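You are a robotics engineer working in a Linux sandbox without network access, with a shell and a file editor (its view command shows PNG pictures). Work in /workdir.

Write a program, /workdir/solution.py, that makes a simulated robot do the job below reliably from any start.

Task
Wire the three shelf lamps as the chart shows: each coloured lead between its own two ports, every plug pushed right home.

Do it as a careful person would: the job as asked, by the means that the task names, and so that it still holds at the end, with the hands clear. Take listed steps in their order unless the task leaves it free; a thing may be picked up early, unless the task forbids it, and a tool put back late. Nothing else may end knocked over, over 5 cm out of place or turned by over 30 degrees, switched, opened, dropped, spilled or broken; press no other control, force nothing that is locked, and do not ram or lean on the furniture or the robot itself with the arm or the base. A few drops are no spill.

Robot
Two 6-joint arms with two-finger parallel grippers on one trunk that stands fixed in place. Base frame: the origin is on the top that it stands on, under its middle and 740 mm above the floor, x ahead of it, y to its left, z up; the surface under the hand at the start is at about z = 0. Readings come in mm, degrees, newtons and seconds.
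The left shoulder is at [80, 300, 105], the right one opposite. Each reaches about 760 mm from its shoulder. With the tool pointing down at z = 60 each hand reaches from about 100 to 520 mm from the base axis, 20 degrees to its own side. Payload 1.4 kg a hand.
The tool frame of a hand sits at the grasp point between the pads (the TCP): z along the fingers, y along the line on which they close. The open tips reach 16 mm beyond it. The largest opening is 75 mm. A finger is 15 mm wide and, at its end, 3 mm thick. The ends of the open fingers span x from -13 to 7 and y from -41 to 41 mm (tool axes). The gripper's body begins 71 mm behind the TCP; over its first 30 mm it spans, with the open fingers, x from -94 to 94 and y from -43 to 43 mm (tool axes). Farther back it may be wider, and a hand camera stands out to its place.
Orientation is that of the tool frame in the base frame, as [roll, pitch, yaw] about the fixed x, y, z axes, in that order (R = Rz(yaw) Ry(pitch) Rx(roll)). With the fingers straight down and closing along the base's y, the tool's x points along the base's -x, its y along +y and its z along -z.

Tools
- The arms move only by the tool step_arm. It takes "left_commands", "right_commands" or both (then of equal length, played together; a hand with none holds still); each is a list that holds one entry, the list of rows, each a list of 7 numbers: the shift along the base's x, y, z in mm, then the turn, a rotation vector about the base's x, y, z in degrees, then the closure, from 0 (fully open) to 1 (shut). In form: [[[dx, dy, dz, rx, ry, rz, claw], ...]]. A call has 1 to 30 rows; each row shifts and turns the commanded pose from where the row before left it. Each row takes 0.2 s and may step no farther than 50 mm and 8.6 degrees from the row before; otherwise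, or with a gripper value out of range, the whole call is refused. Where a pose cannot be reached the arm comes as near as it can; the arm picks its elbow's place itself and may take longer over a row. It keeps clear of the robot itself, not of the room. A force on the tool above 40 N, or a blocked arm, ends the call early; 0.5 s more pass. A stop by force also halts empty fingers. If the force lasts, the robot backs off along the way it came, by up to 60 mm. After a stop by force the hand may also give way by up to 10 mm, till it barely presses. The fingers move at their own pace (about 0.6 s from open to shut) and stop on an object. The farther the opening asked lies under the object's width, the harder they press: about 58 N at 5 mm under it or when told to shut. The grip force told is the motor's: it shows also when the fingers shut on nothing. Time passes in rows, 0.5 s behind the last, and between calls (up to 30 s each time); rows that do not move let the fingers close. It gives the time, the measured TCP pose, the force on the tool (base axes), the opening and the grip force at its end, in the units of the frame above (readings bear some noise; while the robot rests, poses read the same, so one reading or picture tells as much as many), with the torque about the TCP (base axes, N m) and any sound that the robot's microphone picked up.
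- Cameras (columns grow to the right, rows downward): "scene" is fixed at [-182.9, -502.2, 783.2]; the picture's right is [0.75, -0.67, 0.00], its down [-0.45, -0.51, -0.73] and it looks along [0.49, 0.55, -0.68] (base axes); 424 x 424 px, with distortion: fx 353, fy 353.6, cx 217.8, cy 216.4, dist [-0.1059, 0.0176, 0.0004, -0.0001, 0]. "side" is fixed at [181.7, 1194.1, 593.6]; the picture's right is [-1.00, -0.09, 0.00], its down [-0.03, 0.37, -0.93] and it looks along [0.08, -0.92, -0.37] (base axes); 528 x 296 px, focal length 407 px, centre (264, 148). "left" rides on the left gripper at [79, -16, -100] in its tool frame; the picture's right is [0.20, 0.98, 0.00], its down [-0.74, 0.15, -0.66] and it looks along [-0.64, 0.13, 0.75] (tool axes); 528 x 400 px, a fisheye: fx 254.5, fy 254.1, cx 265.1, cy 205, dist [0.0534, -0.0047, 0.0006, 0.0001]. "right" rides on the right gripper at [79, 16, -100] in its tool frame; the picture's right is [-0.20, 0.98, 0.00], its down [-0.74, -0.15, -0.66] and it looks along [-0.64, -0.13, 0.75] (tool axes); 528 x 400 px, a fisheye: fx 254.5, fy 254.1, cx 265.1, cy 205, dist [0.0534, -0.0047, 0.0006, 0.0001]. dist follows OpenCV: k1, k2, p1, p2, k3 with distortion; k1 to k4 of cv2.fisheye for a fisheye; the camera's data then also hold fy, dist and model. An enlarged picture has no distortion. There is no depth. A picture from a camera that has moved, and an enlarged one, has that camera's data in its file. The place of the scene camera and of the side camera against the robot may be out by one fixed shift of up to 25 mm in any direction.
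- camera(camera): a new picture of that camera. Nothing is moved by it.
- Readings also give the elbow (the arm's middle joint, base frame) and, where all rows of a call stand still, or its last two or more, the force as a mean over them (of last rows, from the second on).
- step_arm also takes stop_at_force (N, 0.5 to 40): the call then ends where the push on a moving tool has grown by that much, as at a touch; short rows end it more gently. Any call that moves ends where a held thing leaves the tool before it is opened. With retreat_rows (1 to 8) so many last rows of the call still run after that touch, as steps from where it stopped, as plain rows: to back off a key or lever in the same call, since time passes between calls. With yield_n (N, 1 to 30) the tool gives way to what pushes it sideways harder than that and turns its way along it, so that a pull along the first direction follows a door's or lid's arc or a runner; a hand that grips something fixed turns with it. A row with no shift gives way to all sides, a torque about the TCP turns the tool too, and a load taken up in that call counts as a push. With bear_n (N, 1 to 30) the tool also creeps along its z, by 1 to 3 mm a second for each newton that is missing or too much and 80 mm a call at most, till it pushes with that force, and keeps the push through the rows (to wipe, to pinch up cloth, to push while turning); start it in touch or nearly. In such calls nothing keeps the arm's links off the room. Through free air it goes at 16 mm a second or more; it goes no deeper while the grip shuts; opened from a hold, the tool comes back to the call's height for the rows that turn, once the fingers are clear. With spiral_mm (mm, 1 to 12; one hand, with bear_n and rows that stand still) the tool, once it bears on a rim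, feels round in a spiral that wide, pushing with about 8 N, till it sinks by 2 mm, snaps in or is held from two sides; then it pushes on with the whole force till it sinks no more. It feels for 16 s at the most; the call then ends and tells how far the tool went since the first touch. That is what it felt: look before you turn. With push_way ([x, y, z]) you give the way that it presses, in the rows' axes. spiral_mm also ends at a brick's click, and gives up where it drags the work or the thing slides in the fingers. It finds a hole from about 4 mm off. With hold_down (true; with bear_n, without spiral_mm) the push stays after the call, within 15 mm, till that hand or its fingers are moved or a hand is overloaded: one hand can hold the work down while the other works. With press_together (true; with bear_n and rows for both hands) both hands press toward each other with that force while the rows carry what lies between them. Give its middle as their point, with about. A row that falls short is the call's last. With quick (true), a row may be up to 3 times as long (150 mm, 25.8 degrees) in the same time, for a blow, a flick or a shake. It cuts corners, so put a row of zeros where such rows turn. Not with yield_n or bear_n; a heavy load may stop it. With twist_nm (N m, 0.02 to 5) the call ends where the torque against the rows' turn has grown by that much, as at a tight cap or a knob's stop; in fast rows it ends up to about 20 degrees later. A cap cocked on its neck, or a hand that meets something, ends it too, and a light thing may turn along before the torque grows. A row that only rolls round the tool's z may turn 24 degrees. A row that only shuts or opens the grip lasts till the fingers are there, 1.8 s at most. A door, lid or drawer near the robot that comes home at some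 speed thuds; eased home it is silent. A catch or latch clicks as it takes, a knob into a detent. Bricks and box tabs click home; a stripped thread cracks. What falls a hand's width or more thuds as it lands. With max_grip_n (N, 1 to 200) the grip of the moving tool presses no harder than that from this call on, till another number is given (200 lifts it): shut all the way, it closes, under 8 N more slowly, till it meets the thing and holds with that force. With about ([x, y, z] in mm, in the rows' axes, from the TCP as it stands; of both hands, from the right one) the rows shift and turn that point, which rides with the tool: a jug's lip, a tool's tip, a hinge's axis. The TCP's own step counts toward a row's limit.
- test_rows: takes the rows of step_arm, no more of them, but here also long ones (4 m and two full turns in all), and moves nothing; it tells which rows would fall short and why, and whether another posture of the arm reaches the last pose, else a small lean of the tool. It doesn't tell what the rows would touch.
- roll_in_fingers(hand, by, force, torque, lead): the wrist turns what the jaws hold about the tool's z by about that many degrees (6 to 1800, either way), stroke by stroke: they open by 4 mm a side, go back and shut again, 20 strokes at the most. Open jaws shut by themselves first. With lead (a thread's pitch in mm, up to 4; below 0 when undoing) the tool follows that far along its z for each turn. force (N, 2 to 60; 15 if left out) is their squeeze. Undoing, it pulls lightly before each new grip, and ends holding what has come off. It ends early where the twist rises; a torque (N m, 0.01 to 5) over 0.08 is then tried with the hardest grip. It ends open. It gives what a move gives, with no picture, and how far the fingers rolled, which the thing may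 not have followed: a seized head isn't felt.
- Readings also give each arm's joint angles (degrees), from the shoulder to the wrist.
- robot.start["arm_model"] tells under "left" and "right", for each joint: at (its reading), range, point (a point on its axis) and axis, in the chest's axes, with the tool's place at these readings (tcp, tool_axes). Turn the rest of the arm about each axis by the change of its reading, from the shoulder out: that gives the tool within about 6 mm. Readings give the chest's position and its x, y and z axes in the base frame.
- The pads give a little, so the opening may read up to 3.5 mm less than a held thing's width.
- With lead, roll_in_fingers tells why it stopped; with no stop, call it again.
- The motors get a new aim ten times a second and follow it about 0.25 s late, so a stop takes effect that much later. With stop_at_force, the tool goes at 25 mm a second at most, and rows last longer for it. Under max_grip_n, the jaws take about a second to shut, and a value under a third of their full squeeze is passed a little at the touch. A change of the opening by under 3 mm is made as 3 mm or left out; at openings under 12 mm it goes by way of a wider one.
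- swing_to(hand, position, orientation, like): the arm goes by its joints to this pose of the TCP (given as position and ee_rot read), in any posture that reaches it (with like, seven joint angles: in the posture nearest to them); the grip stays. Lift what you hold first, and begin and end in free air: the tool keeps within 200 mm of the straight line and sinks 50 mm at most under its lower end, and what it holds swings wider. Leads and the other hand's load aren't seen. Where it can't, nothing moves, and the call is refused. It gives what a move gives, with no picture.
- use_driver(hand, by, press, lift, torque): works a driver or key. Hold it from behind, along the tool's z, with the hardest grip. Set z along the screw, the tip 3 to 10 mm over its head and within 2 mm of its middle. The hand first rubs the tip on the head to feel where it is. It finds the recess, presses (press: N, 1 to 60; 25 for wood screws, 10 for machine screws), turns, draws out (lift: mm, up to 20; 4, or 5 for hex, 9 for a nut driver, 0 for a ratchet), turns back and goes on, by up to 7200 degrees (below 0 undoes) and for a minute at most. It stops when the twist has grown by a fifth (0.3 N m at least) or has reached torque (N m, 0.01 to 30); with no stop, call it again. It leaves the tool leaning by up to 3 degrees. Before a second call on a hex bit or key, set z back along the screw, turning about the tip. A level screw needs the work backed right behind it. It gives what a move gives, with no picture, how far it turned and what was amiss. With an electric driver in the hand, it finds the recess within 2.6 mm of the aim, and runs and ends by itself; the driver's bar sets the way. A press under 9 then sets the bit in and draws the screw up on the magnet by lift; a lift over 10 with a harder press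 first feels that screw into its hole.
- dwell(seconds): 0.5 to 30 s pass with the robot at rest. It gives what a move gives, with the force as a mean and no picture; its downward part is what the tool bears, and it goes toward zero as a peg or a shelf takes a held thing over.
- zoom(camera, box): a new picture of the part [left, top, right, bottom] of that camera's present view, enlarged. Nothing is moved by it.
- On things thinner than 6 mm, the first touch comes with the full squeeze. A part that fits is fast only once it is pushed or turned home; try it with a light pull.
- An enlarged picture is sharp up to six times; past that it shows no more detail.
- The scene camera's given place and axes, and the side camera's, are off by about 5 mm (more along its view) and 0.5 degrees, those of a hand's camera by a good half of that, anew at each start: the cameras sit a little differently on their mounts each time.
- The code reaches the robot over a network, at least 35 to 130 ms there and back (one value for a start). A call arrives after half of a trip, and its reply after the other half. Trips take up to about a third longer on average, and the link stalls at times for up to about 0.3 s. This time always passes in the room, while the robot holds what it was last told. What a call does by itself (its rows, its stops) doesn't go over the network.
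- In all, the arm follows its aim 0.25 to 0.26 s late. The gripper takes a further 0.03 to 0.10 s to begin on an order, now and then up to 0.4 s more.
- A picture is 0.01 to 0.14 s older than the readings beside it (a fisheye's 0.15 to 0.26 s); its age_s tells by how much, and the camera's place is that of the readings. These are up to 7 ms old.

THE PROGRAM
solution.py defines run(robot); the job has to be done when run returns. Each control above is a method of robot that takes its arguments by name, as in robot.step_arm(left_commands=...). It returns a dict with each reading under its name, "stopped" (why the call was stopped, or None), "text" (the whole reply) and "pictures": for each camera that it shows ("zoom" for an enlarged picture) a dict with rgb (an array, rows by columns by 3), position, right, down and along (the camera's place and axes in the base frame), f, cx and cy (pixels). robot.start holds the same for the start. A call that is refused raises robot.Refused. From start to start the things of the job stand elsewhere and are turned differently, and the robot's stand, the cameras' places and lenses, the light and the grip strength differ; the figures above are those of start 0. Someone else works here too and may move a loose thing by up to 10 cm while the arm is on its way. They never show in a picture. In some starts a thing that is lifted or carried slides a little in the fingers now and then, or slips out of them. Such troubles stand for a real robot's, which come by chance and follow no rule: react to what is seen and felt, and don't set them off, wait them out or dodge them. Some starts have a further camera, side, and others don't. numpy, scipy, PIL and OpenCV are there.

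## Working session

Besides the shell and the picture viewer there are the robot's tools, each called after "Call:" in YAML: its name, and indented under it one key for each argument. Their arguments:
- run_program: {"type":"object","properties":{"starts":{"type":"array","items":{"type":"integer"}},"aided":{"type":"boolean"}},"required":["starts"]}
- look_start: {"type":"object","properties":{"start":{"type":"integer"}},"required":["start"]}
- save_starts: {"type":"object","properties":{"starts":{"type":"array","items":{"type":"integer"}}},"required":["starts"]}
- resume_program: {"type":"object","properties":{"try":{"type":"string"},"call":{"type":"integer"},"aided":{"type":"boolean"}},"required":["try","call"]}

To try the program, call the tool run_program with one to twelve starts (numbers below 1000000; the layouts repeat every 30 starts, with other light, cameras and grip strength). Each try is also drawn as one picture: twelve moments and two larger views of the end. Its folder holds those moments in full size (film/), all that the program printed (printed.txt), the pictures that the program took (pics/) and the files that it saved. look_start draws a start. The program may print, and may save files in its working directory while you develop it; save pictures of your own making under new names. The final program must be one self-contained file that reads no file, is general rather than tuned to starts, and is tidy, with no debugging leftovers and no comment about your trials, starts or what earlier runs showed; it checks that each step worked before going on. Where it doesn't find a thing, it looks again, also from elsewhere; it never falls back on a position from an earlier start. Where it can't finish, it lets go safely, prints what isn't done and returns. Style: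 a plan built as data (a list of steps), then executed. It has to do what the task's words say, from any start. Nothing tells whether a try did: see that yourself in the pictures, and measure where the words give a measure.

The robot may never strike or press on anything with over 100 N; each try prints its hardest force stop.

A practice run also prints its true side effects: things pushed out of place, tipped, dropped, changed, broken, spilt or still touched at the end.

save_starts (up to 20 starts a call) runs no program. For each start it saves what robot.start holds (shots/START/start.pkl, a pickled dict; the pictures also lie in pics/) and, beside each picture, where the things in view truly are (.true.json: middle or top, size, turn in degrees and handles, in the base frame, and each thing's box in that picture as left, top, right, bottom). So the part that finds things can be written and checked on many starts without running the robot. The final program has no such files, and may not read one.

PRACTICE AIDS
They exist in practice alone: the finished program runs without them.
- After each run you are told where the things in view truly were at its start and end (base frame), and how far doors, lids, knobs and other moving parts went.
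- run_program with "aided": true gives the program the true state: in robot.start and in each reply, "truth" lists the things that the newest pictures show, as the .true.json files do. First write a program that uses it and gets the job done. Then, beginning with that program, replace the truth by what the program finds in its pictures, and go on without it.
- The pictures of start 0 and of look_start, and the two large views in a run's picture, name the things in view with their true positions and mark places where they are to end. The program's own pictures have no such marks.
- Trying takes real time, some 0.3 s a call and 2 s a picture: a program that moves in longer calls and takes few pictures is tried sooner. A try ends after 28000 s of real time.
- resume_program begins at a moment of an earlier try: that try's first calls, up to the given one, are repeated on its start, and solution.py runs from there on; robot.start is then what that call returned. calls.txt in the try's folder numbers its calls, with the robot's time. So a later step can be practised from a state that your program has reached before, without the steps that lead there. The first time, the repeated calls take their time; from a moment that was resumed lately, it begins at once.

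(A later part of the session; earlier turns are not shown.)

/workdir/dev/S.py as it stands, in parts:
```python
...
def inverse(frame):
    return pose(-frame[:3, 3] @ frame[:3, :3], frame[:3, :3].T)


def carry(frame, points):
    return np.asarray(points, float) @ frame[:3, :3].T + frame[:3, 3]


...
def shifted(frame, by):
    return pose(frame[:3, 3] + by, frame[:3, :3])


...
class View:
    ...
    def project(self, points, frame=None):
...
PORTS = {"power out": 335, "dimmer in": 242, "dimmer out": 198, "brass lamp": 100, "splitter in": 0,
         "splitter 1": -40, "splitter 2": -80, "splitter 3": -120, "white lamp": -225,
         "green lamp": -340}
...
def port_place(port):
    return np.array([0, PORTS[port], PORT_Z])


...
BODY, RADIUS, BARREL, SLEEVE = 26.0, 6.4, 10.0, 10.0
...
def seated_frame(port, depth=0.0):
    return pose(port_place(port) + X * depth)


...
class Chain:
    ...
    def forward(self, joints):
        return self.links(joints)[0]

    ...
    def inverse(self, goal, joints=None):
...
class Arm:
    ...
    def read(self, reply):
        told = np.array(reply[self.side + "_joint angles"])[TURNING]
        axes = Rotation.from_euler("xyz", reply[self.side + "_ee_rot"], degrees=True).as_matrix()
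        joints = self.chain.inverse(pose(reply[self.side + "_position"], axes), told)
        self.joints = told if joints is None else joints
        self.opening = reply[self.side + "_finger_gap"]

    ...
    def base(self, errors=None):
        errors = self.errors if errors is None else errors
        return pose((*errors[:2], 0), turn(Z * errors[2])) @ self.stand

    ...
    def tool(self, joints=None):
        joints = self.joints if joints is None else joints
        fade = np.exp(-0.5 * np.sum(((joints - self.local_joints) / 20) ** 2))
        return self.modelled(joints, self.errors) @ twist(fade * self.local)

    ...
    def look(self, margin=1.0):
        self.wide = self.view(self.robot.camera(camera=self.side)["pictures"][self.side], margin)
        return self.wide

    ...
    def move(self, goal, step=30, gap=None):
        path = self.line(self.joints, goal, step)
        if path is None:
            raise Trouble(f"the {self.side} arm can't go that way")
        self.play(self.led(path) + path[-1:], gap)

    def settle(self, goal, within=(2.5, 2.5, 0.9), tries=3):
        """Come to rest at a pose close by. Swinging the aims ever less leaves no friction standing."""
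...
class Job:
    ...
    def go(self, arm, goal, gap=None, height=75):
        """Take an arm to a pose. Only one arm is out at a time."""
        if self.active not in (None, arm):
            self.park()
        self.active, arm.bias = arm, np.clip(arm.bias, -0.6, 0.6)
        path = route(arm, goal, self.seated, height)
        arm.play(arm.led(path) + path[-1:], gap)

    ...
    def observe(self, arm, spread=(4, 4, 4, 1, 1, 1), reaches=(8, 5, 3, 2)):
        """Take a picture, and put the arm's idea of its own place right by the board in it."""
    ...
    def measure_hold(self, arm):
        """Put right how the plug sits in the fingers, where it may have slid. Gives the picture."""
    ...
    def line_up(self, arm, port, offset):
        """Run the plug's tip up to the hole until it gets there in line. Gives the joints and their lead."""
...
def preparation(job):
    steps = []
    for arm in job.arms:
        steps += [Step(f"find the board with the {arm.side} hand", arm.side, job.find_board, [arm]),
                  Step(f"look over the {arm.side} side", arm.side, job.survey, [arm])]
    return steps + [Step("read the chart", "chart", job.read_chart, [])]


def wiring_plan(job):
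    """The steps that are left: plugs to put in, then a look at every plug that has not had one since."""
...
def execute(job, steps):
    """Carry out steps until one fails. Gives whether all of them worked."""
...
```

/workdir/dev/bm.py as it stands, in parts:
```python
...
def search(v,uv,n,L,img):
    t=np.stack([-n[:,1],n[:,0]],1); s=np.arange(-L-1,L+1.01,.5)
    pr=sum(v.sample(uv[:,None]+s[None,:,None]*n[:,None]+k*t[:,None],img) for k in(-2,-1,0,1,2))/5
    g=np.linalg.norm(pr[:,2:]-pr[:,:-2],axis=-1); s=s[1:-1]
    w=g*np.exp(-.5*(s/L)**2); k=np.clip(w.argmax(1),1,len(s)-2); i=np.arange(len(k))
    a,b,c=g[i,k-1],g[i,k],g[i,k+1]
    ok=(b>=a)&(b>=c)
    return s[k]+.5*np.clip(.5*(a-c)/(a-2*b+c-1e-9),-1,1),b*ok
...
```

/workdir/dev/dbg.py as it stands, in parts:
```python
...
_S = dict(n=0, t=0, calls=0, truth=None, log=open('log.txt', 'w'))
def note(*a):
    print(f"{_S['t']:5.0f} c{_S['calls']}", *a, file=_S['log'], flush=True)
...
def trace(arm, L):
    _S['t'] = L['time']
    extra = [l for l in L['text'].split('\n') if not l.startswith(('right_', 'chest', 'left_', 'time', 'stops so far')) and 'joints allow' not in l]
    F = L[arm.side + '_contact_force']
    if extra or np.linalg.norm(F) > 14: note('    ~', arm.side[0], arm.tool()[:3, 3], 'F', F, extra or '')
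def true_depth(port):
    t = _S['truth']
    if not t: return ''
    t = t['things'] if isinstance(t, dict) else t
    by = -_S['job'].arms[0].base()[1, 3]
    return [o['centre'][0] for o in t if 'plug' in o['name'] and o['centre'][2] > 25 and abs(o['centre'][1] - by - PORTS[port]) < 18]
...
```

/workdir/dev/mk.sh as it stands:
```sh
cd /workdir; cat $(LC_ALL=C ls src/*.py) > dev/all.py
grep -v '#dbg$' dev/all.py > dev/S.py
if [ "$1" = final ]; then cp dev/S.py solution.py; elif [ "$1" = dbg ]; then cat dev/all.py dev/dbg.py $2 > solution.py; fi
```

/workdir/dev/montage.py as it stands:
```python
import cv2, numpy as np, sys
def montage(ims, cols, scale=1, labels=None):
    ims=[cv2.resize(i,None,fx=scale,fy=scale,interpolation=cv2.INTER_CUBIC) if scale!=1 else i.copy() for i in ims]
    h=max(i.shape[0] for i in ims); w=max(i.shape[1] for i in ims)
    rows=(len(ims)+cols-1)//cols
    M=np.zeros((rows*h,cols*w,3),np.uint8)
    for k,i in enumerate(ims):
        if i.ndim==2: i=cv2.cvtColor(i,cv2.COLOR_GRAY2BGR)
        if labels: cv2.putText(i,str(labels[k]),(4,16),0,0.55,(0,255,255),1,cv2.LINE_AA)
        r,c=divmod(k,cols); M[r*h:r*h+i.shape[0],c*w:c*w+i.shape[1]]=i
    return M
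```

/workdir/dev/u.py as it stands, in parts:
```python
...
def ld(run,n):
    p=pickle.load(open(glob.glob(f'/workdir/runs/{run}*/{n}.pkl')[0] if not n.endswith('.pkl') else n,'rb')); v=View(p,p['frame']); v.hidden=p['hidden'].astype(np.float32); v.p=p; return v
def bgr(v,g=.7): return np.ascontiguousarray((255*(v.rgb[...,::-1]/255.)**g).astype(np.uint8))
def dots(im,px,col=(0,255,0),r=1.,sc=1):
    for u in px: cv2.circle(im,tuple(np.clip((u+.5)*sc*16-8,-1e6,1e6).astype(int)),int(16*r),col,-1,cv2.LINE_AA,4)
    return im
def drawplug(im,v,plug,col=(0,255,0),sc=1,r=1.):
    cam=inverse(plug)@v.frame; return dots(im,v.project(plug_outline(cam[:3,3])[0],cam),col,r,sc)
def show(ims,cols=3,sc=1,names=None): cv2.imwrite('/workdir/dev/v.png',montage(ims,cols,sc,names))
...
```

View /workdir/start0/pics/000_side.png

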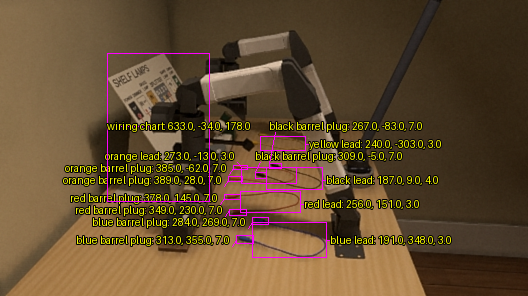

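```bash
cd /workdir; awk '$1>=275 && $1<=406' runs/021_start21/log.txt | grep -v seen | sed 's/  */ /g; s/\[ /[/g' | cut -c1-100 | grep -v 'pic.*[w]$' | awk '{printf "%s | ", $0; if (NR%2==0) print ""}'; cd dev; cat > t16.py <<'E'
from u import *
import sys
ims=[]
for n in sys.argv[2].split(','):
    v=ld(sys.argv[1],n); im=bgr(v,.5)
    if 'plug' in v.p:
        drawplug(im,v,v.p['plug'],r=1.5)
        dots(im,v.project(carry(v.p['plug'],[[10,0,0]])),(0,0,255),3)
    for p in PORTS:
        a=np.radians(np.arange(0,360,30)); dots(im,v.project(port_place(p)+3*np.c_[0*a,np.cos(a),np.sin(a)]),(255,255,0),1 if 'plug' in v.p else .5)
    ims.append(im)
show(ims,int(sys.argv[3]),float(sys.argv[4]),sys.argv[2].split(','))
E
```

```text
 275 c152 shut 11.5 plug [3.1 -0.6 -1.3 -0. 0. -0.1] 0.95 |  277 c154 pic 047h | 
 277 c154 hold [-0. -0.5 0.4 0. -0.3 -0.3] 0.85 |  288 c159 fix [-1.6 -1.6 -0.2 -0.1 0.2 -0.1] 0.75 3 | 
 288 c160 pic 049h |  288 c160 hold [0.8 -0.1 0. -0. -1.2 0.1] 1.0 | 
 291 c161 line [-2.4 0.4 2.9] |  294 c162 line [-3.7 1.1 0.9] | 
 297 c163 line [-4.2 -1. -1.9] |  299 c164 line [-1.6 1.1 1.4] | 
 302 c165 line [-3.4 0.2 -1.5] |  304 c166 line [-3.7 -1.5 -3.6] | 
 308 c167 ~ r [-26.5 -38. 50.5] F [-13.4, -5.3, -1.3]  |  308 c167 touch [-2.3 1.6 3.1] | 
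 310 c168 ~ r [-22.7 -38.8 51.2] F [-28.3, -4.5, -1.7]  |  312 c169 pressed [-4.3 -38.6 36.7] False | 
 314 c170 ~ r [-27.2 -39.2 50.9] F [-1.4, -2.0, -1.1] ['stopped in row 8 (right hand): the arm was b |  314 c170 pressed [-2.9 -39.4 37.5] False | 
 322 c174 fix [-0.6 -0.7 0.2 -0.2 0. -0.1] 0.75 3 |  322 c175 pic 051h | 
 322 c175 hold [0.5 -0.1 -0.2 -0. -0.1 0. ] 1.0 |  326 c176 line [-1. 2.3 8.4] | 
 328 c177 line [-3. 0.2 5.1] |  331 c178 line [-2.8 1. 4. ] | 
 333 c179 line [-2.5 0.4 2.5] |  336 c180 line [-3.5 0.4 0.9] | 
 339 c181 ~ r [-26.6 -38.7 49.4] F [-14.5, -7.4, -3.5]  |  339 c181 touch [-1.9 0.6 1.7] | 
 341 c182 ~ r [-22.5 -38.9 50. ] F [-26.9, -3.8, -1.7]  |  343 c183 pressed [-4. -39.5 35.6] False | 
 345 c184 ~ r [-21.5 -39.4 50.4] F [-31.8, -5.0, -2.1]  |  348 c185 pressed [-3.9 -39.6 35.6] False | 
 352 c188 fix [0.4 -0.8 -0.8 -0.2 0.1 -0. ] 0.78 3 |  352 c189 pic 053h | 
 352 c189 hold [0.4 -0.1 -0.1 0. -0.3 -0.1] 1.0 |  356 c190 line [-2.2 1.5 9.2] | 
 358 c191 line [-2.1 1.9 6.5] |  361 c192 line [-5.5 -2.8 -0.4] | 
 364 c193 line [-2. 1.5 3.5] |  366 c194 line [-5.7 -2.4 -2.9] | 
 369 c195 line [-2.4 1.7 2.2] |  372 c196 touch [-2.1 1.5 3. ] | 
 374 c197 ~ r [-22.9 -38.3 52.2] F [-26.1, -0.8, -2.8]  |  376 c198 pressed [-4.1 -38.9 37.1] False | 
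 379 c199 ~ r [-27.8 -39. 51.4] F [-1.9, -3.4, -1.4] ['stopped in row 8 (right hand): the arm was bl |  379 c199 pressed [-2.8 -39.4 37.4] False | 
 387 c203 fix [0. -0.2 0.8 -0.1 -0.2 0. ] 0.75 3 |  387 c204 pic 055h | 
 387 c204 hold [-1.3 0.3 0.4 -0. -0.5 0.9] 1.0 |  390 c205 line [-2.2 2.2 12.8] | 
 393 c206 line [-4.8 -1.9 2.3] |  395 c207 line [-1.5 1.9 2.6] | 
 398 c208 line [-2.6 0.3 0.2] |  401 c209 touch [-0.9 -1.8 -0.9] | 
 403 c210 ~ r [-13.4 -41. 47.2] F [-24.6, -2.8, -2.6] ['heard: snap'] |  405 c211 pressed [2.8 -39.8 32.8] True | 
```

```bash
cd /workdir; grep -l spiral dev/*.py src_v1/* src_v2/* 2>/dev/null; ls runs | tr '\n' ' '; grep -l -i spiral runs/*/calls.txt runs/*/printed.txt runs/*/log.txt 2>/dev/null; cat > dev/ins.py <<'E'
import sys,glob,re,numpy as np
np.set_printoptions(precision=1,suppress=True,linewidth=200)
def vec(l): return np.array(re.search(r'\[([^\]]*)\]',l).group(1).split(),float)
for f in sorted(sum([glob.glob(f'/workdir/runs/{p}/log.txt') for p in sys.argv[1:]],[])):
    print('##',f.split('/')[-2]); lines=[];cur=None;out=[];side='?'
    for l in open(f):
        if '== put' in l: port=l.split('into ')[1].strip()
        if ' grasp (' in l: side=l.split("'")[1][0]
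        if ' line [' in l: lines.append(vec(l))
        if ' touch [' in l: cur=dict(port=port,side=side,lines=lines,touch=vec(l),ok=False); out.append(cur); lines=[]
        if ' pressed [' in l and cur: cur['ok']|='True' in l
    print(' '.join(f"{o['side']}{len(o['lines'])}({o['lines'][0][1]:.0f},{o['lines'][0][2]:.0f}>{o['lines'][-1][1]:.1f},{o['lines'][-1][2]:.1f}>{o['touch'][1]:.1f},{o['touch'][2]:.1f}){'' if o['ok'] else 'XXX'}" for o in out if o['lines']))
E
python3 dev/ins.py '016*' '017*' '021*' | cut -c1-900
```

```text
003_start0 004_start0 005_start0 006_start0 007_start0 008_start0 009_start0 009_start3 010_start0 011_start0 012_start0 013_start0 014_start0 015_start0 016_start1 016_start11 016_start21 016_start25 016_start6 016_start7 017_start0 017_start7 018_start0 019_start0 020_start0 021_start0 021_start1 021_start11 021_start21 021_start25 021_start7 ## 016_start1

## 016_start11

## 016_start21

## 016_start25

## 016_start6

## 016_start7

## 017_start0Traceback (most recent call last):
  File "/workdir/dev/ins.py", line 10, in <module>
    if ' touch [' in l: cur=dict(port=port,side=side,lines=lines,touch=vec(l),ok=False); out.append(cur); lines=[]
                                      ^^^^
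NameError: name 'port' is not defined
```

```bash
cd /workdir; sed -i "s/lines=\[\];cur=None;/lines=[];cur=None;port='';/" dev/ins.py; python3 dev/ins.py '017*' '021*' | cut -c1-700; grep -h -E 'touch|line|push' runs/016_start21/log.txt | head -20; grep -n "spiral" -r runs/00*/ -l | head
```

```text
## 017_start0
l2(-1,1>0.2,0.9>1.5,1.0)XXX l1(-0,-0>-0.5,-0.5>-0.6,1.0)XXX r4(1,1>-0.6,0.3>-1.2,0.3)XXX r1(-0,0>-0.2,0.1>-1.6,0.2)XXX r3(-1,0>0.8,0.4>1.4,0.9)XXX r2(1,2>-0.2,0.5>-0.4,1.2)XXX l1(0,-0>0.5,-0.2>2.1,0.3)XXX l6(1,3>-1.2,0.8>1.1,1.1)XXX l2(-0,-3>0.3,0.3>1.8,-0.1)XXX l4(-2,6>-0.5,-0.3>2.4,-0.5)XXX
## 017_start7
r4(-0,-1>0.1,-0.1>-1.3,0.7)XXX r2(-0,-3>-0.3,-0.7>0.5,0.5)XXX r3(1,-0>-0.2,-0.8>-1.5,0.6)XXX r6(-12,-6>1.3,-1.4>-3.8,2.5)XXX l3(1,-1>-0.4,-0.1>0.6,0.9)XXX l2(2,-3>0.2,-0.7>2.3,0.9)XXX l1(-0,0>-0.4,0.1>-1.0,0.6)XXX l2(0,0>-0.2,0.5>1.8,-0.6)XXX r4(2,-2>-0.4,-0.4>-1.9,-0.3)XXX l2(1,-1>-0.3,-0.5>1.8,-0.0)XXX
## 021_start0
l3(-1,0>-0.5,-0.9>1.0,1.3) l3(0,2>-0.2,-0.4>1.3,0.3) r2(1,-1>-0.7,-0.4>1.0,0.9) l6(1,-3>0.0,-3.5>4.7,2.6)XXX l6(-2,15>-2.2,0.7>-0.7,2.4)XXX l6(-2,10>0.2,-5.7>4.2,4.8)XXX l5(0,6>0.4,-0.1>3.9,-1.6)XXX l5(-2,7>-0.1,0.6>4.2,2.9)XXX l5(-2,19>-0.1,0.8>0.9,1.6)XXX r3(-2,3>0.5,0.6>-0.9,1.2)XXX r5(1,6>1.2,-0.6>-3.0,0.1) r3(-0,-0>0.1,-0.8>-2.4,0.2) r6(0,3>-1.7,-5.7>-0.4,5.0)XXX r6(2,10>-0.3,1.4>-0.3,3.1)XXX r5(3,19>0.6,0.5>0.2,6.5)XXX r6(1,8>1.0,3.3>0.0,0.8) l6(1,1>1.9,-3.9>-2.2,6.0)XXX l6(-0,6>-0.3,2.3>-0.2,-0.3)
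## 021_start1
l3(0,-1>-0.0,-1.0>2.2,0.7) l2(-1,1>0.6,0.7>1.8,0.6) r3(1,-1>0.6,-0.5>1.4,0.4) r3(3,3>-0.6,-0.2>-1.7,-0.0) r3(1,5>0.5,0.3>-1.5,2.5) r3(-1,2>-0.5,-0.8>-1.7,-1.8)XXX r3(1,4>0.7,-0.2>-1.3,1.2) r4(-0,2>-0.9,-0.3>-2.2,0.1) r2(-0,2>-0.4,0.7>-0.6,0.9)
## 021_start11
r2(0,-2>0.9,0.3>0.8,0.4) r2(2,-1>0.1,-0.4>-1.8,0.4) l4(0,-2>0.6,-0.4>2.1,1.2) l1(-1,-0>-0.6,-0.1>0.8,1.0) r2(0,3>-0.5,0.6>-2.0,-0.4) r2(0,1>-0.9,0.3>-1.9,0.1) r2(-2,1>-0.7,-0.2>-2.1,0.6) r2(2,-2>-0.7,0.5>-1.3,-0.6)
## 021_start21
l4(-1,-2>-0.8,-0.8>-1.2,0.6) l4(-1,1>-0.4,-0.7>-0.3,0.3) l2(-1,-1>-0.0,-0.9>2.7,0.1) l2(2,1>0.8,0.3>2.8,-0.0) r6(0,3>-1.5,-3.6>1.6,3.1)XXX r5(2,8>0.4,0.9>0.6,1.7)XXX r6(2,9>1.7,2.2>1.5,3.0)XXX r4(2,13>0.3,0.2>-1.8,-0.9) r2(2,3>-0.2,0.4>-0.7,0.7) l5(4,-7>0.5,0.5>-0.9,2.8)XXX l4(0,6>-0.6,1.0>2.2,0.8)XXX l6(0,7>-1.0,1.6>4.6,1.4)
## 021_start25
l3(1,-0>-0.0,-1.1>-0.6,0.3) l2(2,-0>0.1,-0.8>0.9,0.6) r3(0,4>-0.4,-0.1>-0.0,0.6) r3(0,1>0.2,0.5>-2.1,-0.4) r3(-2,2>-0.1,0.3>-0.1,1.1) r4(0,4>0.2,-1.1>-0.8,-0.6) l1(0,-0>0.1,-0.4>1.2,0.9) r2(0,1>-0.7,0.1>-1.9,1.1)XXX r3(-0,3>-0.6,0.8>0.2,4.1)XXX r3(-2,4>-0.4,1.0>0.1,5.1)XXX r3(-1,4>0.1,-0.2>1.2,1.2)XXX r4(-2,3>0.4,0.4>1.6,2.3)XXX r3(-1,5>-0.5,0.0>-1.7,1.8)XXX r3(-1,1>0.8,0.5>-1.1,0.5)XXX r2(-2,4>-0.3,0.8>-1.3,3.3)XXX r3(-2,4>-1.0,0.1>-0.3,3.4)XXX r3(-2,6>1.0,0.2>-1.4,-0.9)XXX r4(-1,6>0.4,-0.3>1.6,1.3)XXX r4(-2,6>-0.4,0.5>-3.0,1.1)XXX r2(-2,2>-0.7,0.1>-2.3,-0.1)XXX r5(2,5>0.1,0.9>-0.8,2.1)XXX r2(-2,6>-0.6,0.1>0.2,4.5)XXX r4(-1,5>-0.5,-0.2>-0.8,-1.1)XXX r3(-3,5>0.0,0.8>1.7,1.6)XXX r3(-1,6>1.0,0
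## 021_start7
r3(-1,-3>0.2,-0.6>-0.4,0.9) r5(-2,-1>0.2,-0.6>-2.5,-0.7)XXX r4(8,9>-0.3,0.3>1.5,4.2)XXX r4(2,8>0.0,-0.0>-1.6,2.4)XXX r5(4,9>-0.8,-0.1>-2.5,-0.6) r4(0,2>-0.7,-0.2>-1.5,1.1) l3(0,-1>-0.6,0.0>-0.2,1.1) l4(-1,-0>0.0,0.9>1.3,1.3) r6(-3,-3>-0.1,2.2>1.1,5.7)XXX r5(3,18>0.0,-0.0>-1.0,1.1)XXX r6(3,16>0.9,0.6>-0.6,3.0)XXX r4(3,15>0.1,-0.6>-0.3,0.7)XXX r6(3,18>1.1,0.7>1.2,0.9)XXX r6(-0,6>-0.3,-3.2>-2.3,1.7)XXX
```

```bash
cd /workdir; n=$(grep -n 'did not go into' runs/021_start25/log.txt | head -1 | cut -d: -f1); head -$n runs/021_start25/log.txt | tac | awk '/== put/{print; exit} {print}' | tac | grep -v 'seen\| line\| fix' | sed 's/  */ /g; s/\[ /[/g' | cut -c1-100 | grep -v 'pic.*[w]$' | awk '{printf "%s | ", $0; if (NR%2==0) print ""}'
```

```text
 1179 c614 == put a black plug into splitter 2 |  1185 c618 pic 197t | 
 1185 c618 top [-80.8 -177.2] -58 0.93 0 83 |  1185 c618 pinch Pinch(along=16, gap=28.0, tips=2.5) 0.0 | 
 1185 c618 grasp ('right', (35, False, True)) |  1190 c621 pic 199v | 
 1190 c621 hover [1.1 -1.2 0. 0. -0. 0.6] 0.85 |  1197 c624 down [0.1 -0.3 0.5] | 
 1197 c625 pic 200g |  1199 c626 shut 11.2 plug [2. 0.1 0.3 -0. 0.8 0.6] 0.89 | 
 1200 c628 pic 201h |  1200 c628 hold [-0.2 -2.2 -2. -0. 4. -4. ] 0.79 | 
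 1210 c634 pic 203h |  1210 c634 hold [2.4 0.5 -6.2 0. 12.8 1.3] 0.75 | 
 1220 c637 touch [-0.8 -1.9 1.1] |  1222 c638 ~ r [-29.6 -82.3 48.2] F [-28.8, -6.0, -0.8]  | 
 1224 c639 pressed [-2.5 -81.5 34.3] False |  1226 c640 ~ r [-29.1 -82.3 47.9] F [-31.7, -4.1, 0.7]  | 
 1228 c641 pressed [-2.3 -81.8 34.2] False |  1236 c646 pic 205h | 
 1236 c646 hold [0. -0. -0.7 0. 0.9 0.2] 0.78 |  1248 c650 touch [0.7 0.2 4.1] | 
 1250 c651 ~ r [-28.3 -79.9 51. ] F [-26.2, -2.9, 0.8]  |  1252 c652 pressed [-1.9 -79.1 36.8] False | 
 1254 c653 ~ r [-27.8 -80.2 51.1] F [-28.0, -1.8, -0.9]  |  1256 c654 pressed [-1.7 -78. 37.5] False | 
 1260 c658 pic 207h |  1260 c658 hold [-1.1 0.1 -0.1 -0. -0.1 0.3] 0.87 | 
 1272 c662 touch [-0.2 0.1 5.1] |  1274 c663 ~ r [-28.1 -79.9 52.2] F [-24.2, -1.9, -0.9]  | 
 1276 c664 pressed [-2.7 -78.3 38.9] False |  1278 c665 ~ r [-27.6 -79.8 52.8] F [-29.0, -2.8, -1.0]  | 
 1280 c666 pressed [-2.7 -77.6 38.9] False |  1285 c670 pic 209h | 
 1285 c670 hold [0.8 0. -0.1 0. 0.1 0.1] 0.79 |  1297 c674 touch [0.6 1.2 1.2] | 
 1299 c675 ~ r [-28. -78.7 48.1] F [-23.1, -1.2, -1.5]  |  1300 c676 pressed [-0.8 -78.1 34.6] False | 
 1302 c677 ~ r [-27.6 -79.3 48.5] F [-29.1, -3.3, -1.2]  |  1304 c678 pressed [-0.6 -78.6 34.5] False | 
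 1309 c682 pic 211h |  1309 c682 hold [-1.6 0.1 -0. -0. -0.3 0.3] 0.78 | 
 1324 c687 touch [-0.6 1.6 2.3] |  1326 c688 ~ r [-27.8 -78.3 49.9] F [-25.4, -4.6, -1.2]  | 
 1327 c689 pressed [-2.3 -77.9 36. ] False |  1329 c690 ~ r [-27.3 -78.7 50.3] F [-29.8, -3.3, -1.8]  | 
 1331 c691 pressed [-2. -78.5 35.9] False |  1336 c695 pic 213h | 
 1336 c695 hold [-0.7 -0. -0.2 0. -0.1 0. ] 0.78 |  1348 c699 touch [-1.3 -1.7 1.8] | 
 1350 c700 ~ r [-27.6 -81.7 49.6] F [-26.5, -3.7, -1.7]  |  1352 c701 pressed [-3.9 -79.9 35.3] False | 
 1354 c702 ~ r [-27.3 -81.7 50. ] F [-30.1, -5.5, -3.0]  |  1356 c703 pressed [-3.4 -80.4 35.4] False | 
 1356 c703 !! the black plug did not go into splitter 2 | 
```

```bash
cd /workdir/dev; python3 t16.py 021_start25 200g,201h,203h,205h,207h,202w 3 .75
```

```text
(no output)
```

View /workdir/dev/v.png

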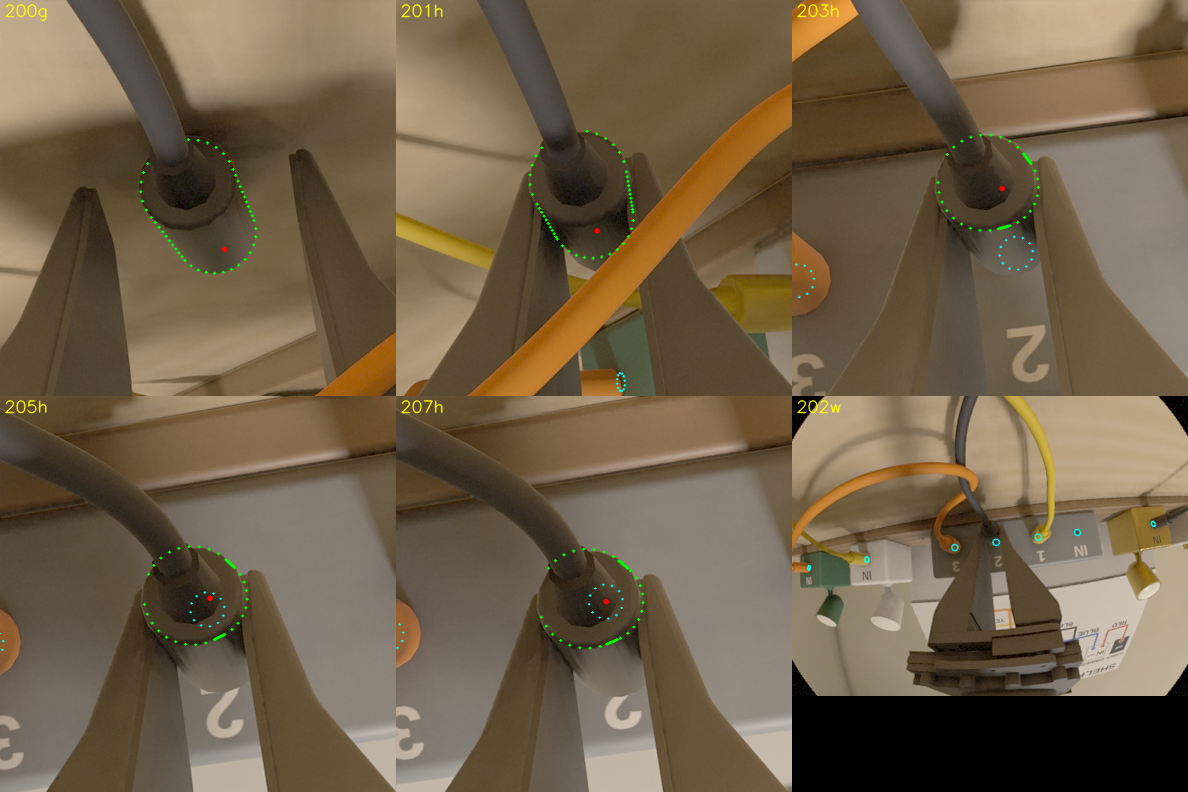

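```bash
cd /workdir; cat > dev/x5.py <<'E'


def _insert(self, arm, port):
    front = seated_frame(port, -BARREL - 14)
    self.go(arm, front @ inverse(arm.held), height=90)
    for k, (dy, dz, wide, push) in enumerate(((0, 0, 5, 22), (3, 0, 5, 22), (0, 3, 5, 22), (0, -3, 5, 22), (-4, 3, 7, 22), (0, 6, 8, 18), (-3, -3, 6, 26), (0, 0, 6, 15))):
        offset = np.array([0, dy, dz], float)
        arm.move(front @ inverse(arm.held), 6)
        arm.bias = np.zeros(6)
        arm.settle(front @ inverse(arm.held), 3, 1)
        note("  resid", arm.tool()[:3, 3] - (front @ inverse(arm.held))[:3, 3], arm.bias / 0.6)
        arm.bias = np.zeros(6)
        self.observe(arm)
        self.measure_hold(arm)
        self.line_up(arm, port, offset)
        t0 = _S['t']
        reply = self.robot.step_arm(**{arm.side + "_commands": [[[0, 0, 0, 0, 0, 0, 1.0]] * 3]}, bear_n=push, spiral_mm=wide,
                                    push_way=(X @ arm.base()[:3, :3]).round(3).tolist())
        arm.read(reply)
        trace(arm, reply)
        note("  SPIRAL", offset, wide, push, round(reply["time"] - t0, 1), (arm.tool() @ arm.held)[:3, 3] - port_place(port), reply[arm.side + "_contact_force"])
        arm.aim = arm.chain.forward(arm.joints)
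        reply = self.robot.dwell(seconds=1)
        arm.read(reply)
        trace(arm, reply)
        arm.look()
        note("  after", (arm.tool() @ arm.held)[:3, 3] - port_place(port), reply[arm.side + "_contact_force"], true_depth(port))
        try:
            arm.move(shifted(arm.tool(), -X * 30), 4)
        except Trouble as trouble:
            note("!!", trouble)
    raise SystemExit


Job.insert = _insert


def _run(robot):
    job = Job(robot)
    for step in preparation(job):
        execute(job, [step])
    try:
        execute(job, wiring_plan(job)[:1])
    except SystemExit:
        pass
E
sh dev/mk.sh dbg dev/x5.py
```

```text
(no output)
```

Call:
run_program:
  starts: [7,21,1]
  aided: true

```text
start 7: the program ran to its end; ended at 402 s after 147 calls; force stops 0; side effects: sl orange lead b is still touched; picture: runs/022_start7/film.png
truly, at the start (base frame, mm): red lead middle [267.0, 184.0, 3.0]; red barrel plug middle [389.0, 196.0, 7.0], turned -106.0 degrees; red barrel plug middle [365.0, 110.0, 7.0], turned -106.0 degrees; blue lead middle [259.0, 377.0, 3.0]; blue barrel plug middle [379.0, 357.0, 7.0], turned -121.0 degrees; blue barrel plug middle [333.0, 280.0, 7.0], turned -121.0 degrees; yellow lead middle [201.0, -150.0, 3.0]; yellow barrel plug middle [322.0, -129.0, 7.0], turned -102.0 degrees; yellow barrel plug middle [303.0, -217.0, 7.0], turned -102.0 degrees; black lead middle [161.0, -36.0, 3.0]; black barrel plug middle [272.0, 16.0, 7.0], turned -86.0 degrees; black barrel plug middle [278.0, -73.0, 7.0], turned -86.0 degrees; orange lead middle [259.0, -29.0, 5.0]; orange barrel plug middle [371.0, 13.0, 7.0], turned -91.0 degrees; orange barrel plug middle [370.0, -77.0, 7.0], turned -91.0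 degrees; wiring chart middle [634.0, 37.0, 178.0], turned -93.0 degrees
truly, at the end (base frame, mm): red lead middle [267.0, 184.0, 3.0]; red barrel plug middle [389.0, 196.0, 7.0], turned -106.0 degrees; red barrel plug middle [365.0, 110.0, 7.0], turned -106.0 degrees; blue lead middle [259.0, 377.0, 3.0]; blue barrel plug middle [379.0, 357.0, 7.0], turned -121.0 degrees; blue barrel plug middle [333.0, 280.0, 7.0], turned -121.0 degrees; yellow lead middle [201.0, -150.0, 3.0]; yellow barrel plug middle [322.0, -129.0, 7.0], turned -102.0 degrees; yellow barrel plug middle [303.0, -217.0, 7.0], turned -102.0 degrees; black lead middle [186.0, -59.0, 3.0]; black barrel plug middle [306.0, -90.0, 6.0], turned -115.0 degrees; black barrel plug middle [279.0, -96.0, 6.0], turned -91.0 degrees; orange lead middle [309.0, -183.0, 19.0]; orange barrel plug middle [358.0, -4.0, 7.0], turned -34.0 degrees; orange barrel plug middle [420.0, -315.0, 36.0], turned -90.0 degrees; wiring chart middle [634.0, 37.0, 178.0], turned -93.0 degrees

start 21: the program ran to its end; ended at 390 s after 141 calls; force stops 0; side effects: sl red lead a is still touched; picture: runs/022_start21/film.png
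truly, at the start (base frame, mm): red lead middle [245.0, 189.0, 4.0]; red barrel plug middle [329.0, 270.0, 6.0], turned -67.0 degrees; red barrel plug middle [371.0, 193.0, 7.0], turned -72.0 degrees; blue lead middle [223.0, 255.0, 3.0]; blue barrel plug middle [326.0, 321.0, 7.0], turned -79.0 degrees; blue barrel plug middle [343.0, 233.0, 7.0], turned -80.0 degrees; yellow lead middle [202.0, -225.0, 3.0]; yellow barrel plug middle [314.0, -174.0, 7.0], turned -87.0 degrees; yellow barrel plug middle [318.0, -264.0, 7.0], turned -87.0 degrees; black lead middle [206.0, -54.0, 3.0]; black barrel plug middle [327.0, -32.0, 7.0], turned -101.0 degrees; black barrel plug middle [309.0, -121.0, 7.0], turned -101.0 degrees; orange lead middle [234.0, 179.0, 6.0]; orange barrel plug middle [366.0, 119.0, 6.0], turned -122.0 degrees; orange barrel plug middle [250.0, 73.0, 7.0], turned -139.0 degrees; wiring chart middle [638.0, 73.0, 178.0], turned -91.0 degrees
truly, at the end (base frame, mm): red lead middle [298.0, 316.0, 12.0]; red barrel plug middle [419.0, 410.0, 32.0], turned -91.0 degrees; red barrel plug middle [382.0, 192.0, 7.0], turned -112.0 degrees; blue lead middle [223.0, 255.0, 3.0]; blue barrel plug middle [326.0, 321.0, 7.0], turned -79.0 degrees; blue barrel plug middle [343.0, 234.0, 7.0], turned -81.0 degrees; yellow lead middle [202.0, -225.0, 3.0]; yellow barrel plug middle [314.0, -174.0, 7.0], turned -87.0 degrees; yellow barrel plug middle [318.0, -264.0, 7.0], turned -87.0 degrees; black lead middle [206.0, -54.0, 3.0]; black barrel plug middle [327.0, -32.0, 7.0], turned -101.0 degrees; black barrel plug middle [309.0, -121.0, 7.0], turned -101.0 degrees; orange lead middle [250.0, 197.0, 7.0]; orange barrel plug middle [359.0, 122.0, 7.0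], turned -142.0 degrees; orange barrel plug middle [250.0, 72.0, 7.0], turned -153.0 degrees; wiring chart middle [638.0, 73.0, 178.0], turned -91.0 degrees

start 1: the program ran to its end; ended at 413 s after 150 calls; force stops 0; side effects: sl red lead a is still touched; picture: runs/022_start1/film.png
truly, at the start (base frame, mm): red lead middle [243.0, 54.0, 3.0]; red barrel plug middle [342.0, 126.0, 7.0], turned -75.0 degrees; red barrel plug middle [364.0, 39.0, 7.0], turned -75.0 degrees; blue lead middle [159.0, 139.0, 3.0]; blue barrel plug middle [234.0, 236.0, 7.0], turned -59.0 degrees; blue barrel plug middle [280.0, 159.0, 7.0], turned -59.0 degrees; yellow lead middle [270.0, -404.0, 3.0]; yellow barrel plug middle [382.0, -354.0, 7.0], turned -88.0 degrees; yellow barrel plug middle [386.0, -444.0, 7.0], turned -88.0 degrees; black lead middle [234.0, -129.0, 4.0]; black barrel plug middle [351.0, -92.0, 6.0], turned -94.0 degrees; black barrel plug middle [345.0, -182.0, 6.0], turned -94.0 degrees; orange lead middle [222.0, -61.0, 3.0]; orange barrel plug middle [344.0, -45.0, 7.0], turned -104.0 degrees; orange barrel plug middle [322.0, -132.0, 7.0], turned -104.0 degrees; wiring chart middle [643.0, -82.0, 178.0], turned -86.0 degrees
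truly, at the end (base frame, mm): red lead middle [297.0, 180.0, 9.0]; red barrel plug middle [422.0, 260.0, 31.0], turned -91.0 degrees; red barrel plug middle [370.0, 42.0, 7.0], turned -131.0 degrees; blue lead middle [159.0, 139.0, 3.0]; blue barrel plug middle [280.0, 159.0, 7.0], turned -60.0 degrees; yellow lead middle [270.0, -404.0, 3.0]; yellow barrel plug middle [382.0, -354.0, 7.0], turned -88.0 degrees; yellow barrel plug middle [386.0, -444.0, 7.0], turned -88.0 degrees; black lead middle [234.0, -129.0, 4.0]; black barrel plug middle [351.0, -92.0, 6.0], turned -94.0 degrees; black barrel plug middle [345.0, -182.0, 6.0], turned -94.0 degrees; orange lead middle [222.0, -61.0, 3.0]; orange barrel plug middle [344.0, -45.0, 7.0], turned -104.0 degrees; orange barrel plug middle [322.0, -132.0, 7.0], turned -104.0 degrees; wiring chart middle [643.0, -82.0, 178.0], turned -86.0 degrees
```

```bash
cd /workdir; for s in 7 21 1; do echo "## $s"; awk '$1>=62' runs/022_start$s/log.txt | grep -v 'seen\| fix\| pic' | sed 's/  */ /g; s/\[ /[/g' | awk '/ line /{l=$0; n++; next} {if(l)print l, n; l=""; n=0; print}' | cut -c1-330 | head -$([ $s = 7 ] && echo 62 || echo 0); done; grep -h -E 'SPIRAL|after' runs/022_start{21,1}/log.txt | sed 's/  */ /g; s/\[ /[/g'
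```

```text
## 7
 64 c34 down [-1. -1.3 0.7]
 66 c36 shut 11.4 plug [1.2 0.3 -0.4 -0. 0.3 0.5] 0.77
 67 c38 hold [-0.6 -0.5 0.8 -0. 0. -0.5] 0.9
 75 c41 resid [-2.3 -0.1 -1.2] [-0. -0. -0. -0.5 -0.1 -0.1]
 75 c43 hold [-0.3 0. -0.1 -0. 0.6 -0.1] 0.95
 83 c46 line [-2.7 0.2 0. ] 3
 106 c47 ~ r [-21. -341. 47.8] F [-13.4, 1.5, 4.4] ['the right tool went since the first touch: [6.5, 0.3, 1.4]']
 106 c47 SPIRAL [0. 0. 0.] 5 22 23.0 [-0.5 -1.6 -3.3] [-13.4, 1.5, 4.4]
 108 c49 after [-0.5 -1.6 -3.3] [-12.7, 1.3, 4.2] [423.0]
 115 c52 resid [22.1 -1. -5.5] [0.4 -3.1 -0.2 3.3 0.5 -0.7]
 115 c54 hold [-4.7 0.2 3.6 0. -8.6 -0.5] 0.86
 118 c55 ~ r [-24. -339.3 44.6] F [-22.0, -2.4, 3.6] 
 118 c55 line [3.9 -2.3 0.1] 1
 121 c56 ~ r [-24. -339.2 44.8] F [-19.9, -2.2, 1.6] 
 121 c56 line [3.9 -2. 0.2] 1
 124 c57 ~ r [-24.2 -338.9 45.2] F [-18.2, -1.2, -0.5] 
 124 c57 line [3.6 -1.8 0.5] 1
 126 c58 ~ r [-24.3 -338.8 45.2] F [-17.3, -1.6, -3.0] 
 126 c58 line [3.5 -1.7 0.5] 1
 129 c59 ~ r [-24.3 -338.7 45.3] F [-15.6, -3.0, -3.8] 
 129 c59 line [3.4 -1.7 0.5] 1
 131 c60 ~ r [-24.4 -338.5 45.5] F [-14.8, -2.2, -4.6] 
 131 c60 line [3.3 -1.5 0.5] 1
 148 c61 ~ r [-23.5 -339.3 45.6] F [-14.4, -0.2, -0.6] ['the right tool went since the first touch: [0.6, -0.2, 0.4]']
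 148 c61 SPIRAL [0. 3. 0.] 5 22 16.8 [-6. 1. 0.1] [-14.4, -0.2, -0.6]
 150 c62 ~ r [-23.5 -339.3 45.7] F [-14.8, -0.3, -1.3] 
 150 c63 after [-6. 1. 0.2] [-14.8, -0.3, -1.3] [422.0]
 157 c66 resid [16.6 0.8 -0.7] [-0.1 -1.9 1.2 3. 0.2 -0.2]
 157 c68 hold [-1.6 0.3 1. -0. 0. -0.1] 0.85
 160 c69 ~ r [-25.1 -341. 45.6] F [-16.9, -1.0, -2.8] 
 160 c69 line [0.9 -0.4 -1.8] 1
 162 c70 ~ r [-25.4 -340.8 45.6] F [-14.1, -1.9, -5.2] 
 162 c70 line [0.7 -0.3 -1.7] 1
 165 c71 ~ r [-25.5 -340.9 45.6] F [-13.9, -1.5, -5.4] 
 165 c71 line [0.6 -0.3 -1.7] 1
 168 c72 ~ r [-25.4 -340.8 45.8] F [-13.1, -1.0, -7.2] 
 168 c72 line [0.6 -0.2 -1.6] 1
 170 c73 ~ r [-25.7 -340.7 45.6] F [-12.9, -2.0, -9.1] 
 170 c73 line [0.4 -0.2 -1.5] 1
 173 c74 ~ r [-25.5 -340.5 45.8] F [-11.1, -1.3, -9.7] 
 173 c74 line [0.6 -0. -1.5] 1
 190 c75 ~ r [-23.5 -341.7 46.3] F [-16.0, -0.8, -4.0] ['the right tool went since the first touch: [1.3, -0.4, 0.4]']
 190 c75 SPIRAL [0. 0. 3.] 5 22 17.3 [-8. -0.9 1.2] [-16.0, -0.8, -4.0]
 192 c76 ~ r [-23.5 -341.7 46.3] F [-16.0, -0.3, -3.3] 
 192 c77 after [-8. -0.9 1.2] [-16.0, -0.3, -3.3] [423.0]
 199 c80 resid [14.7 -0.5 0.3] [-0.4 -2.2 2.2 1.2 -0.8 -0.1]
 199 c82 hold [-0.9 0.1 0.6 -0. -0.2 0.2] 0.9
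 202 c83 ~ r [-24.5 -340.8 44.9] F [-17.9, 0.0, 0.9] 
 202 c83 line [0.6 -0.2 4.2] 1
 204 c84 ~ r [-24.7 -340.6 44.7] F [-16.8, -0.2, 0.6] 
 204 c84 line [0.4 -0.2 4.1] 1
 207 c85 ~ r [-24.8 -340.7 44.6] F [-17.1, -0.2, 0.7] 
 207 c85 line [0.3 -0.1 4. ] 1
 210 c86 ~ r [-24.8 -340.7 44.7] F [-17.0, -0.5, 1.6] 
 210 c86 line [0.3 -0.1 4. ] 1
 212 c87 ~ r [-24.9 -340.6 44.5] F [-17.0, -0.7, 1.5] 
 212 c87 line [0.2 -0. 3.9] 1
 215 c88 ~ r [-25. -340.6 44.6] F [-15.6, -0.9, 1.3] 
 215 c88 line [0.1 -0. 3.9] 1
 232 c89 ~ r [-24.4 -341.5 45.1] F [-16.0, 0.0, -0.4] ['the right tool went since the first touch: [0.4, -0.2, 0.3]']
 232 c89 SPIRAL [0. 0. -3.] 5 22 16.8 [-9.5 -0.8 1. ] [-16.0, 0.0, -0.4]
 233 c90 ~ r [-24.4 -341.5 45.1] F [-15.7, 0.1, -1.1] 
## 21
## 1
 103 c49 SPIRAL [0. 0. 0.] 5 22 13.0 [-2.6 -0.2 -4.2] [0.9, 0.4, 0.6]
 105 c51 after [-2.9 -0.2 -4.2] [0.1, 0.6, 0.6] [422.0]
 138 c59 SPIRAL [0. 3. 0.] 5 22 18.8 [-5.8 -3.3 -2.5] [-15.8, 1.5, -8.9]
 140 c61 after [-5.7 -3.3 -2.2] [-15.6, 1.6, -7.1] [417.0]
 182 c73 SPIRAL [0. 0. 3.] 5 22 18.0 [-3.9 -0.7 0.3] [-15.2, -1.0, 6.1]
 184 c75 after [-3.9 -0.7 0.3] [-16.0, -3.1, 6.2] [422.0]
 224 c87 SPIRAL [0. 0. -3.] 5 22 16.8 [-5.4 0.6 -1.8] [-13.4, -2.7, -1.9]
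 226 c89 after [-5.4 0.6 -1.7] [-12.6, -4.0, -2.1] [422.0]
 267 c101 SPIRAL [0. -4. 3.] 7 22 17.4 [-7.1 -10.6 15.5] [-19.2, -3.9, -6.9]
 269 c103 after [-7.1 -10.6 15.7] [-18.3, -3.2, -7.0] [418.0]
 300 c110 SPIRAL [0. 0. 6.] 8 18 19.6 [-6.4 -2. 3.8] [-15.2, 2.0, 4.3]
 302 c112 after [-6.4 -2. 3.8] [-15.6, 1.3, 4.8] [418.0]
 343 c124 SPIRAL [0. -3. -3.] 6 26 16.8 [-9.3 -1.2 1.9] [-18.4, -2.4, -0.8]
 345 c126 after [-9.3 -1.3 1.9] [-17.6, -2.0, -0.2] [417.0]
 385 c138 SPIRAL [0. 0. 0.] 6 15 16.8 [-9.1 1.6 0. ] [-14.4, -4.2, -4.2]
 387 c140 after [-9.1 1.6 0. ] [-15.2, -3.2, -4.8] [419.0]
 109 c49 SPIRAL [0. 0. 0.] 5 22 17.8 [-4. 2.6 -7.7] [-14.6, -0.8, 6.8]
 111 c51 after [-3.9 2.6 -7.7] [-14.5, -2.3, 6.6] [420.0]
 152 c63 SPIRAL [0. 3. 0.] 5 22 16.9 [-6.4 -0.3 0.1] [-16.4, 1.4, 5.7]
 154 c65 after [-6.3 -0.2 0.2] [-17.2, 2.3, 3.8] [422.0]
 195 c77 SPIRAL [0. 0. 3.] 5 22 16.8 [-8.1 0.2 1.4] [-15.2, 1.9, -4.1]
 196 c79 after [-8.1 0.2 1.5] [-16.4, 2.6, -3.9] [422.0]
 237 c91 SPIRAL [0. 0. -3.] 5 22 16.8 [-8.8 -1.6 0.4] [-17.1, 6.0, 4.5]
 239 c93 after [-8.8 -1.6 0.4] [-15.7, 7.2, 2.9] [422.0]
 280 c105 SPIRAL [0. -4. 3.] 7 22 16.8 [-9.6 3.8 1. ] [-15.6, 1.0, 3.2]
 282 c107 after [-9.6 3.6 1. ] [-16.2, 1.1, 4.0] [420.0]
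 323 c119 SPIRAL [0. 0. 6.] 8 18 17.2 [-9.5 -2.4 3.3] [-15.0, 10.6, -3.4]
 325 c121 after [-9.5 -2.4 3.3] [-15.3, 10.5, -3.5] [421.0]
 366 c133 SPIRAL [0. -3. -3.] 6 26 16.8 [-8.8 -0.5 6. ] [-15.5, 9.5, -4.1]
 368 c135 after [-8.8 -0.6 6. ] [-15.9, 9.2, -3.5] [421.0]
 409 c147 SPIRAL [0. 0. 0.] 6 15 16.9 [-9.1 1.8 0.8] [-17.6, 3.0, -4.5]
 410 c149 after [-9.1 1.7 0.8] [-17.5, 2.6, -4.0] [422.0]
```

```bash
cd /workdir; awk '$1>=1270 && $1<=1335' runs/021_start0/log.txt | grep -v 'seen\| fix\|pic.*[w]$' | sed 's/  */ /g; s/\[ /[/g' | cut -c1-120 | awk '{printf "%s | ", $0; if (NR%2==0) print ""}'; echo; awk '$1>=595 && $1<=622' runs/021_start7/log.txt | grep -v 'seen\| fix\|pic.*[w]$' | sed 's/  */ /g; s/\[ /[/g' | cut -c1-120 | awk '{printf "%s | ", $0; if (NR%2==0) print ""}'; head -c 600 runs/021_start7/calls.txt; cd dev; python3 t16.py 021_start21 047h,049h,051h,053h,055h,054w 3 .75
```

```text
 1272 c642 down [0.7 0.5 -1.2] |  1272 c643 pic 189g | 
 1273 c644 shut 11.2 plug [1.8 -1.2 -0.2 -0. -0.2 0.1] 0.89 |  1275 c646 pic 190h | 
 1275 c646 hold [1.8 0.1 -0.3 -0. -1.4 1.2] 0.83 |  1285 c652 pic 192h | 
 1285 c652 hold [1.2 -0.4 -0.5 0. -0.5 -0.6] 0.96 |  1288 c653 line [-2.9 -1.9 2.8] | 
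 1291 c654 line [-3.3 1.2 1. ] |  1293 c655 line [-3. 0.5 0.6] | 
 1297 c656 touch [-2. -0.9 1.2] |  1298 c657 ~ r [-20.2 -41.5 51.4] F [-25.7, -4.3, -3.5]  | 
 1300 c658 pressed [-0.3 -39.4 34.3] False |  1303 c659 ~ r [-24.6 -40.3 50.2] F [-0.6, -0.4, -2.7] ['stopped in row 8 (right hand): the arm was blocked; the command | 
 1303 c659 pressed [1.5 -40.9 34.5] False |  1312 c664 pic 194h | 
 1312 c664 hold [-0.6 -0.3 -0.9 -0. 4.2 -0.8] 0.92 |  1315 c665 line [-3.4 0.7 5.8] | 
 1318 c666 line [-2.3 -0.2 5. ] |  1320 c667 line [-3.7 -1.7 0.9] | 
 1323 c668 line [-4.4 2.7 0.2] |  1326 c669 line [-4.6 1.2 -0.6] | 
 1329 c670 touch [-0.9 -3. 0.1] |  1331 c671 ~ r [-25. -42. 48.3] F [0.4, -0.2, -2.0] ['stopped in row 6 (right hand): the arm was blocked; the commanded  | 
 1331 c671 pressed [1.7 -42.7 33.6] False |  1333 c672 ~ r [-15.5 -44.3 49.6] F [-31.5, -5.5, -1.8] ['heard: snap'] | 

 595 c312 pic 101h |  595 c312 hold [-0.1 -0.1 0. -0. 0.1 -0.6] 0.85 | 
 599 c313 line [-5.8 -1.5 -0.6] |  601 c314 line [-1.6 1.6 0.9] | 
 604 c315 line [-2.9 1.3 -0. ] |  606 c316 line [-1.9 1. 1. ] | 
 609 c317 line [-3.5 0.2 -0.6] |  612 c318 touch [-0.5 -2.5 -0.7] | 
 614 c319 ~ r [-9.8 -43.4 48. ] F [-27.2, -5.9, -0.9]  |  616 c320 pressed [1.7 -39.5 32.7] False | 
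 618 c321 ~ r [-8.9 -44.4 48.6] F [-29.3, -3.5, -0.4]  |  620 c322 pressed [1.7 -39.4 32.6] False | 
1 0.1 s camera
2 6.2 s step_arm
3 6.3 s camera
4 8.8 s step_arm
5 8.8 s camera
6 11.6 s step_arm
7 11.7 s camera
8 14.5 s step_arm
9 14.6 s camera
10 19.0 s step_arm
11 19.1 s camera
12 19.8 s camera
13 25.6 s step_arm
14 27.8 s step_arm
15 27.8 s camera
16 30.3 s step_arm
17 30.4 s camera
18 33.2 s step_arm
19 33.2 s camera
20 36.1 s step_arm
21 36.2 s camera
22 40.3 s step_arm
23 40.3 s camera
24 44.6 s step_arm
25 44.7 s zoom
26 48.4 s step_arm
27 48.5 s camera
28 49.1 s zoom
29 52.2 s step_arm
30 52.2 s camera
31 52.5 s zoom
32 53.8 s step_arm
33 55.4 s step_arm
34 58.6 s step_arm
35 58.6 
```

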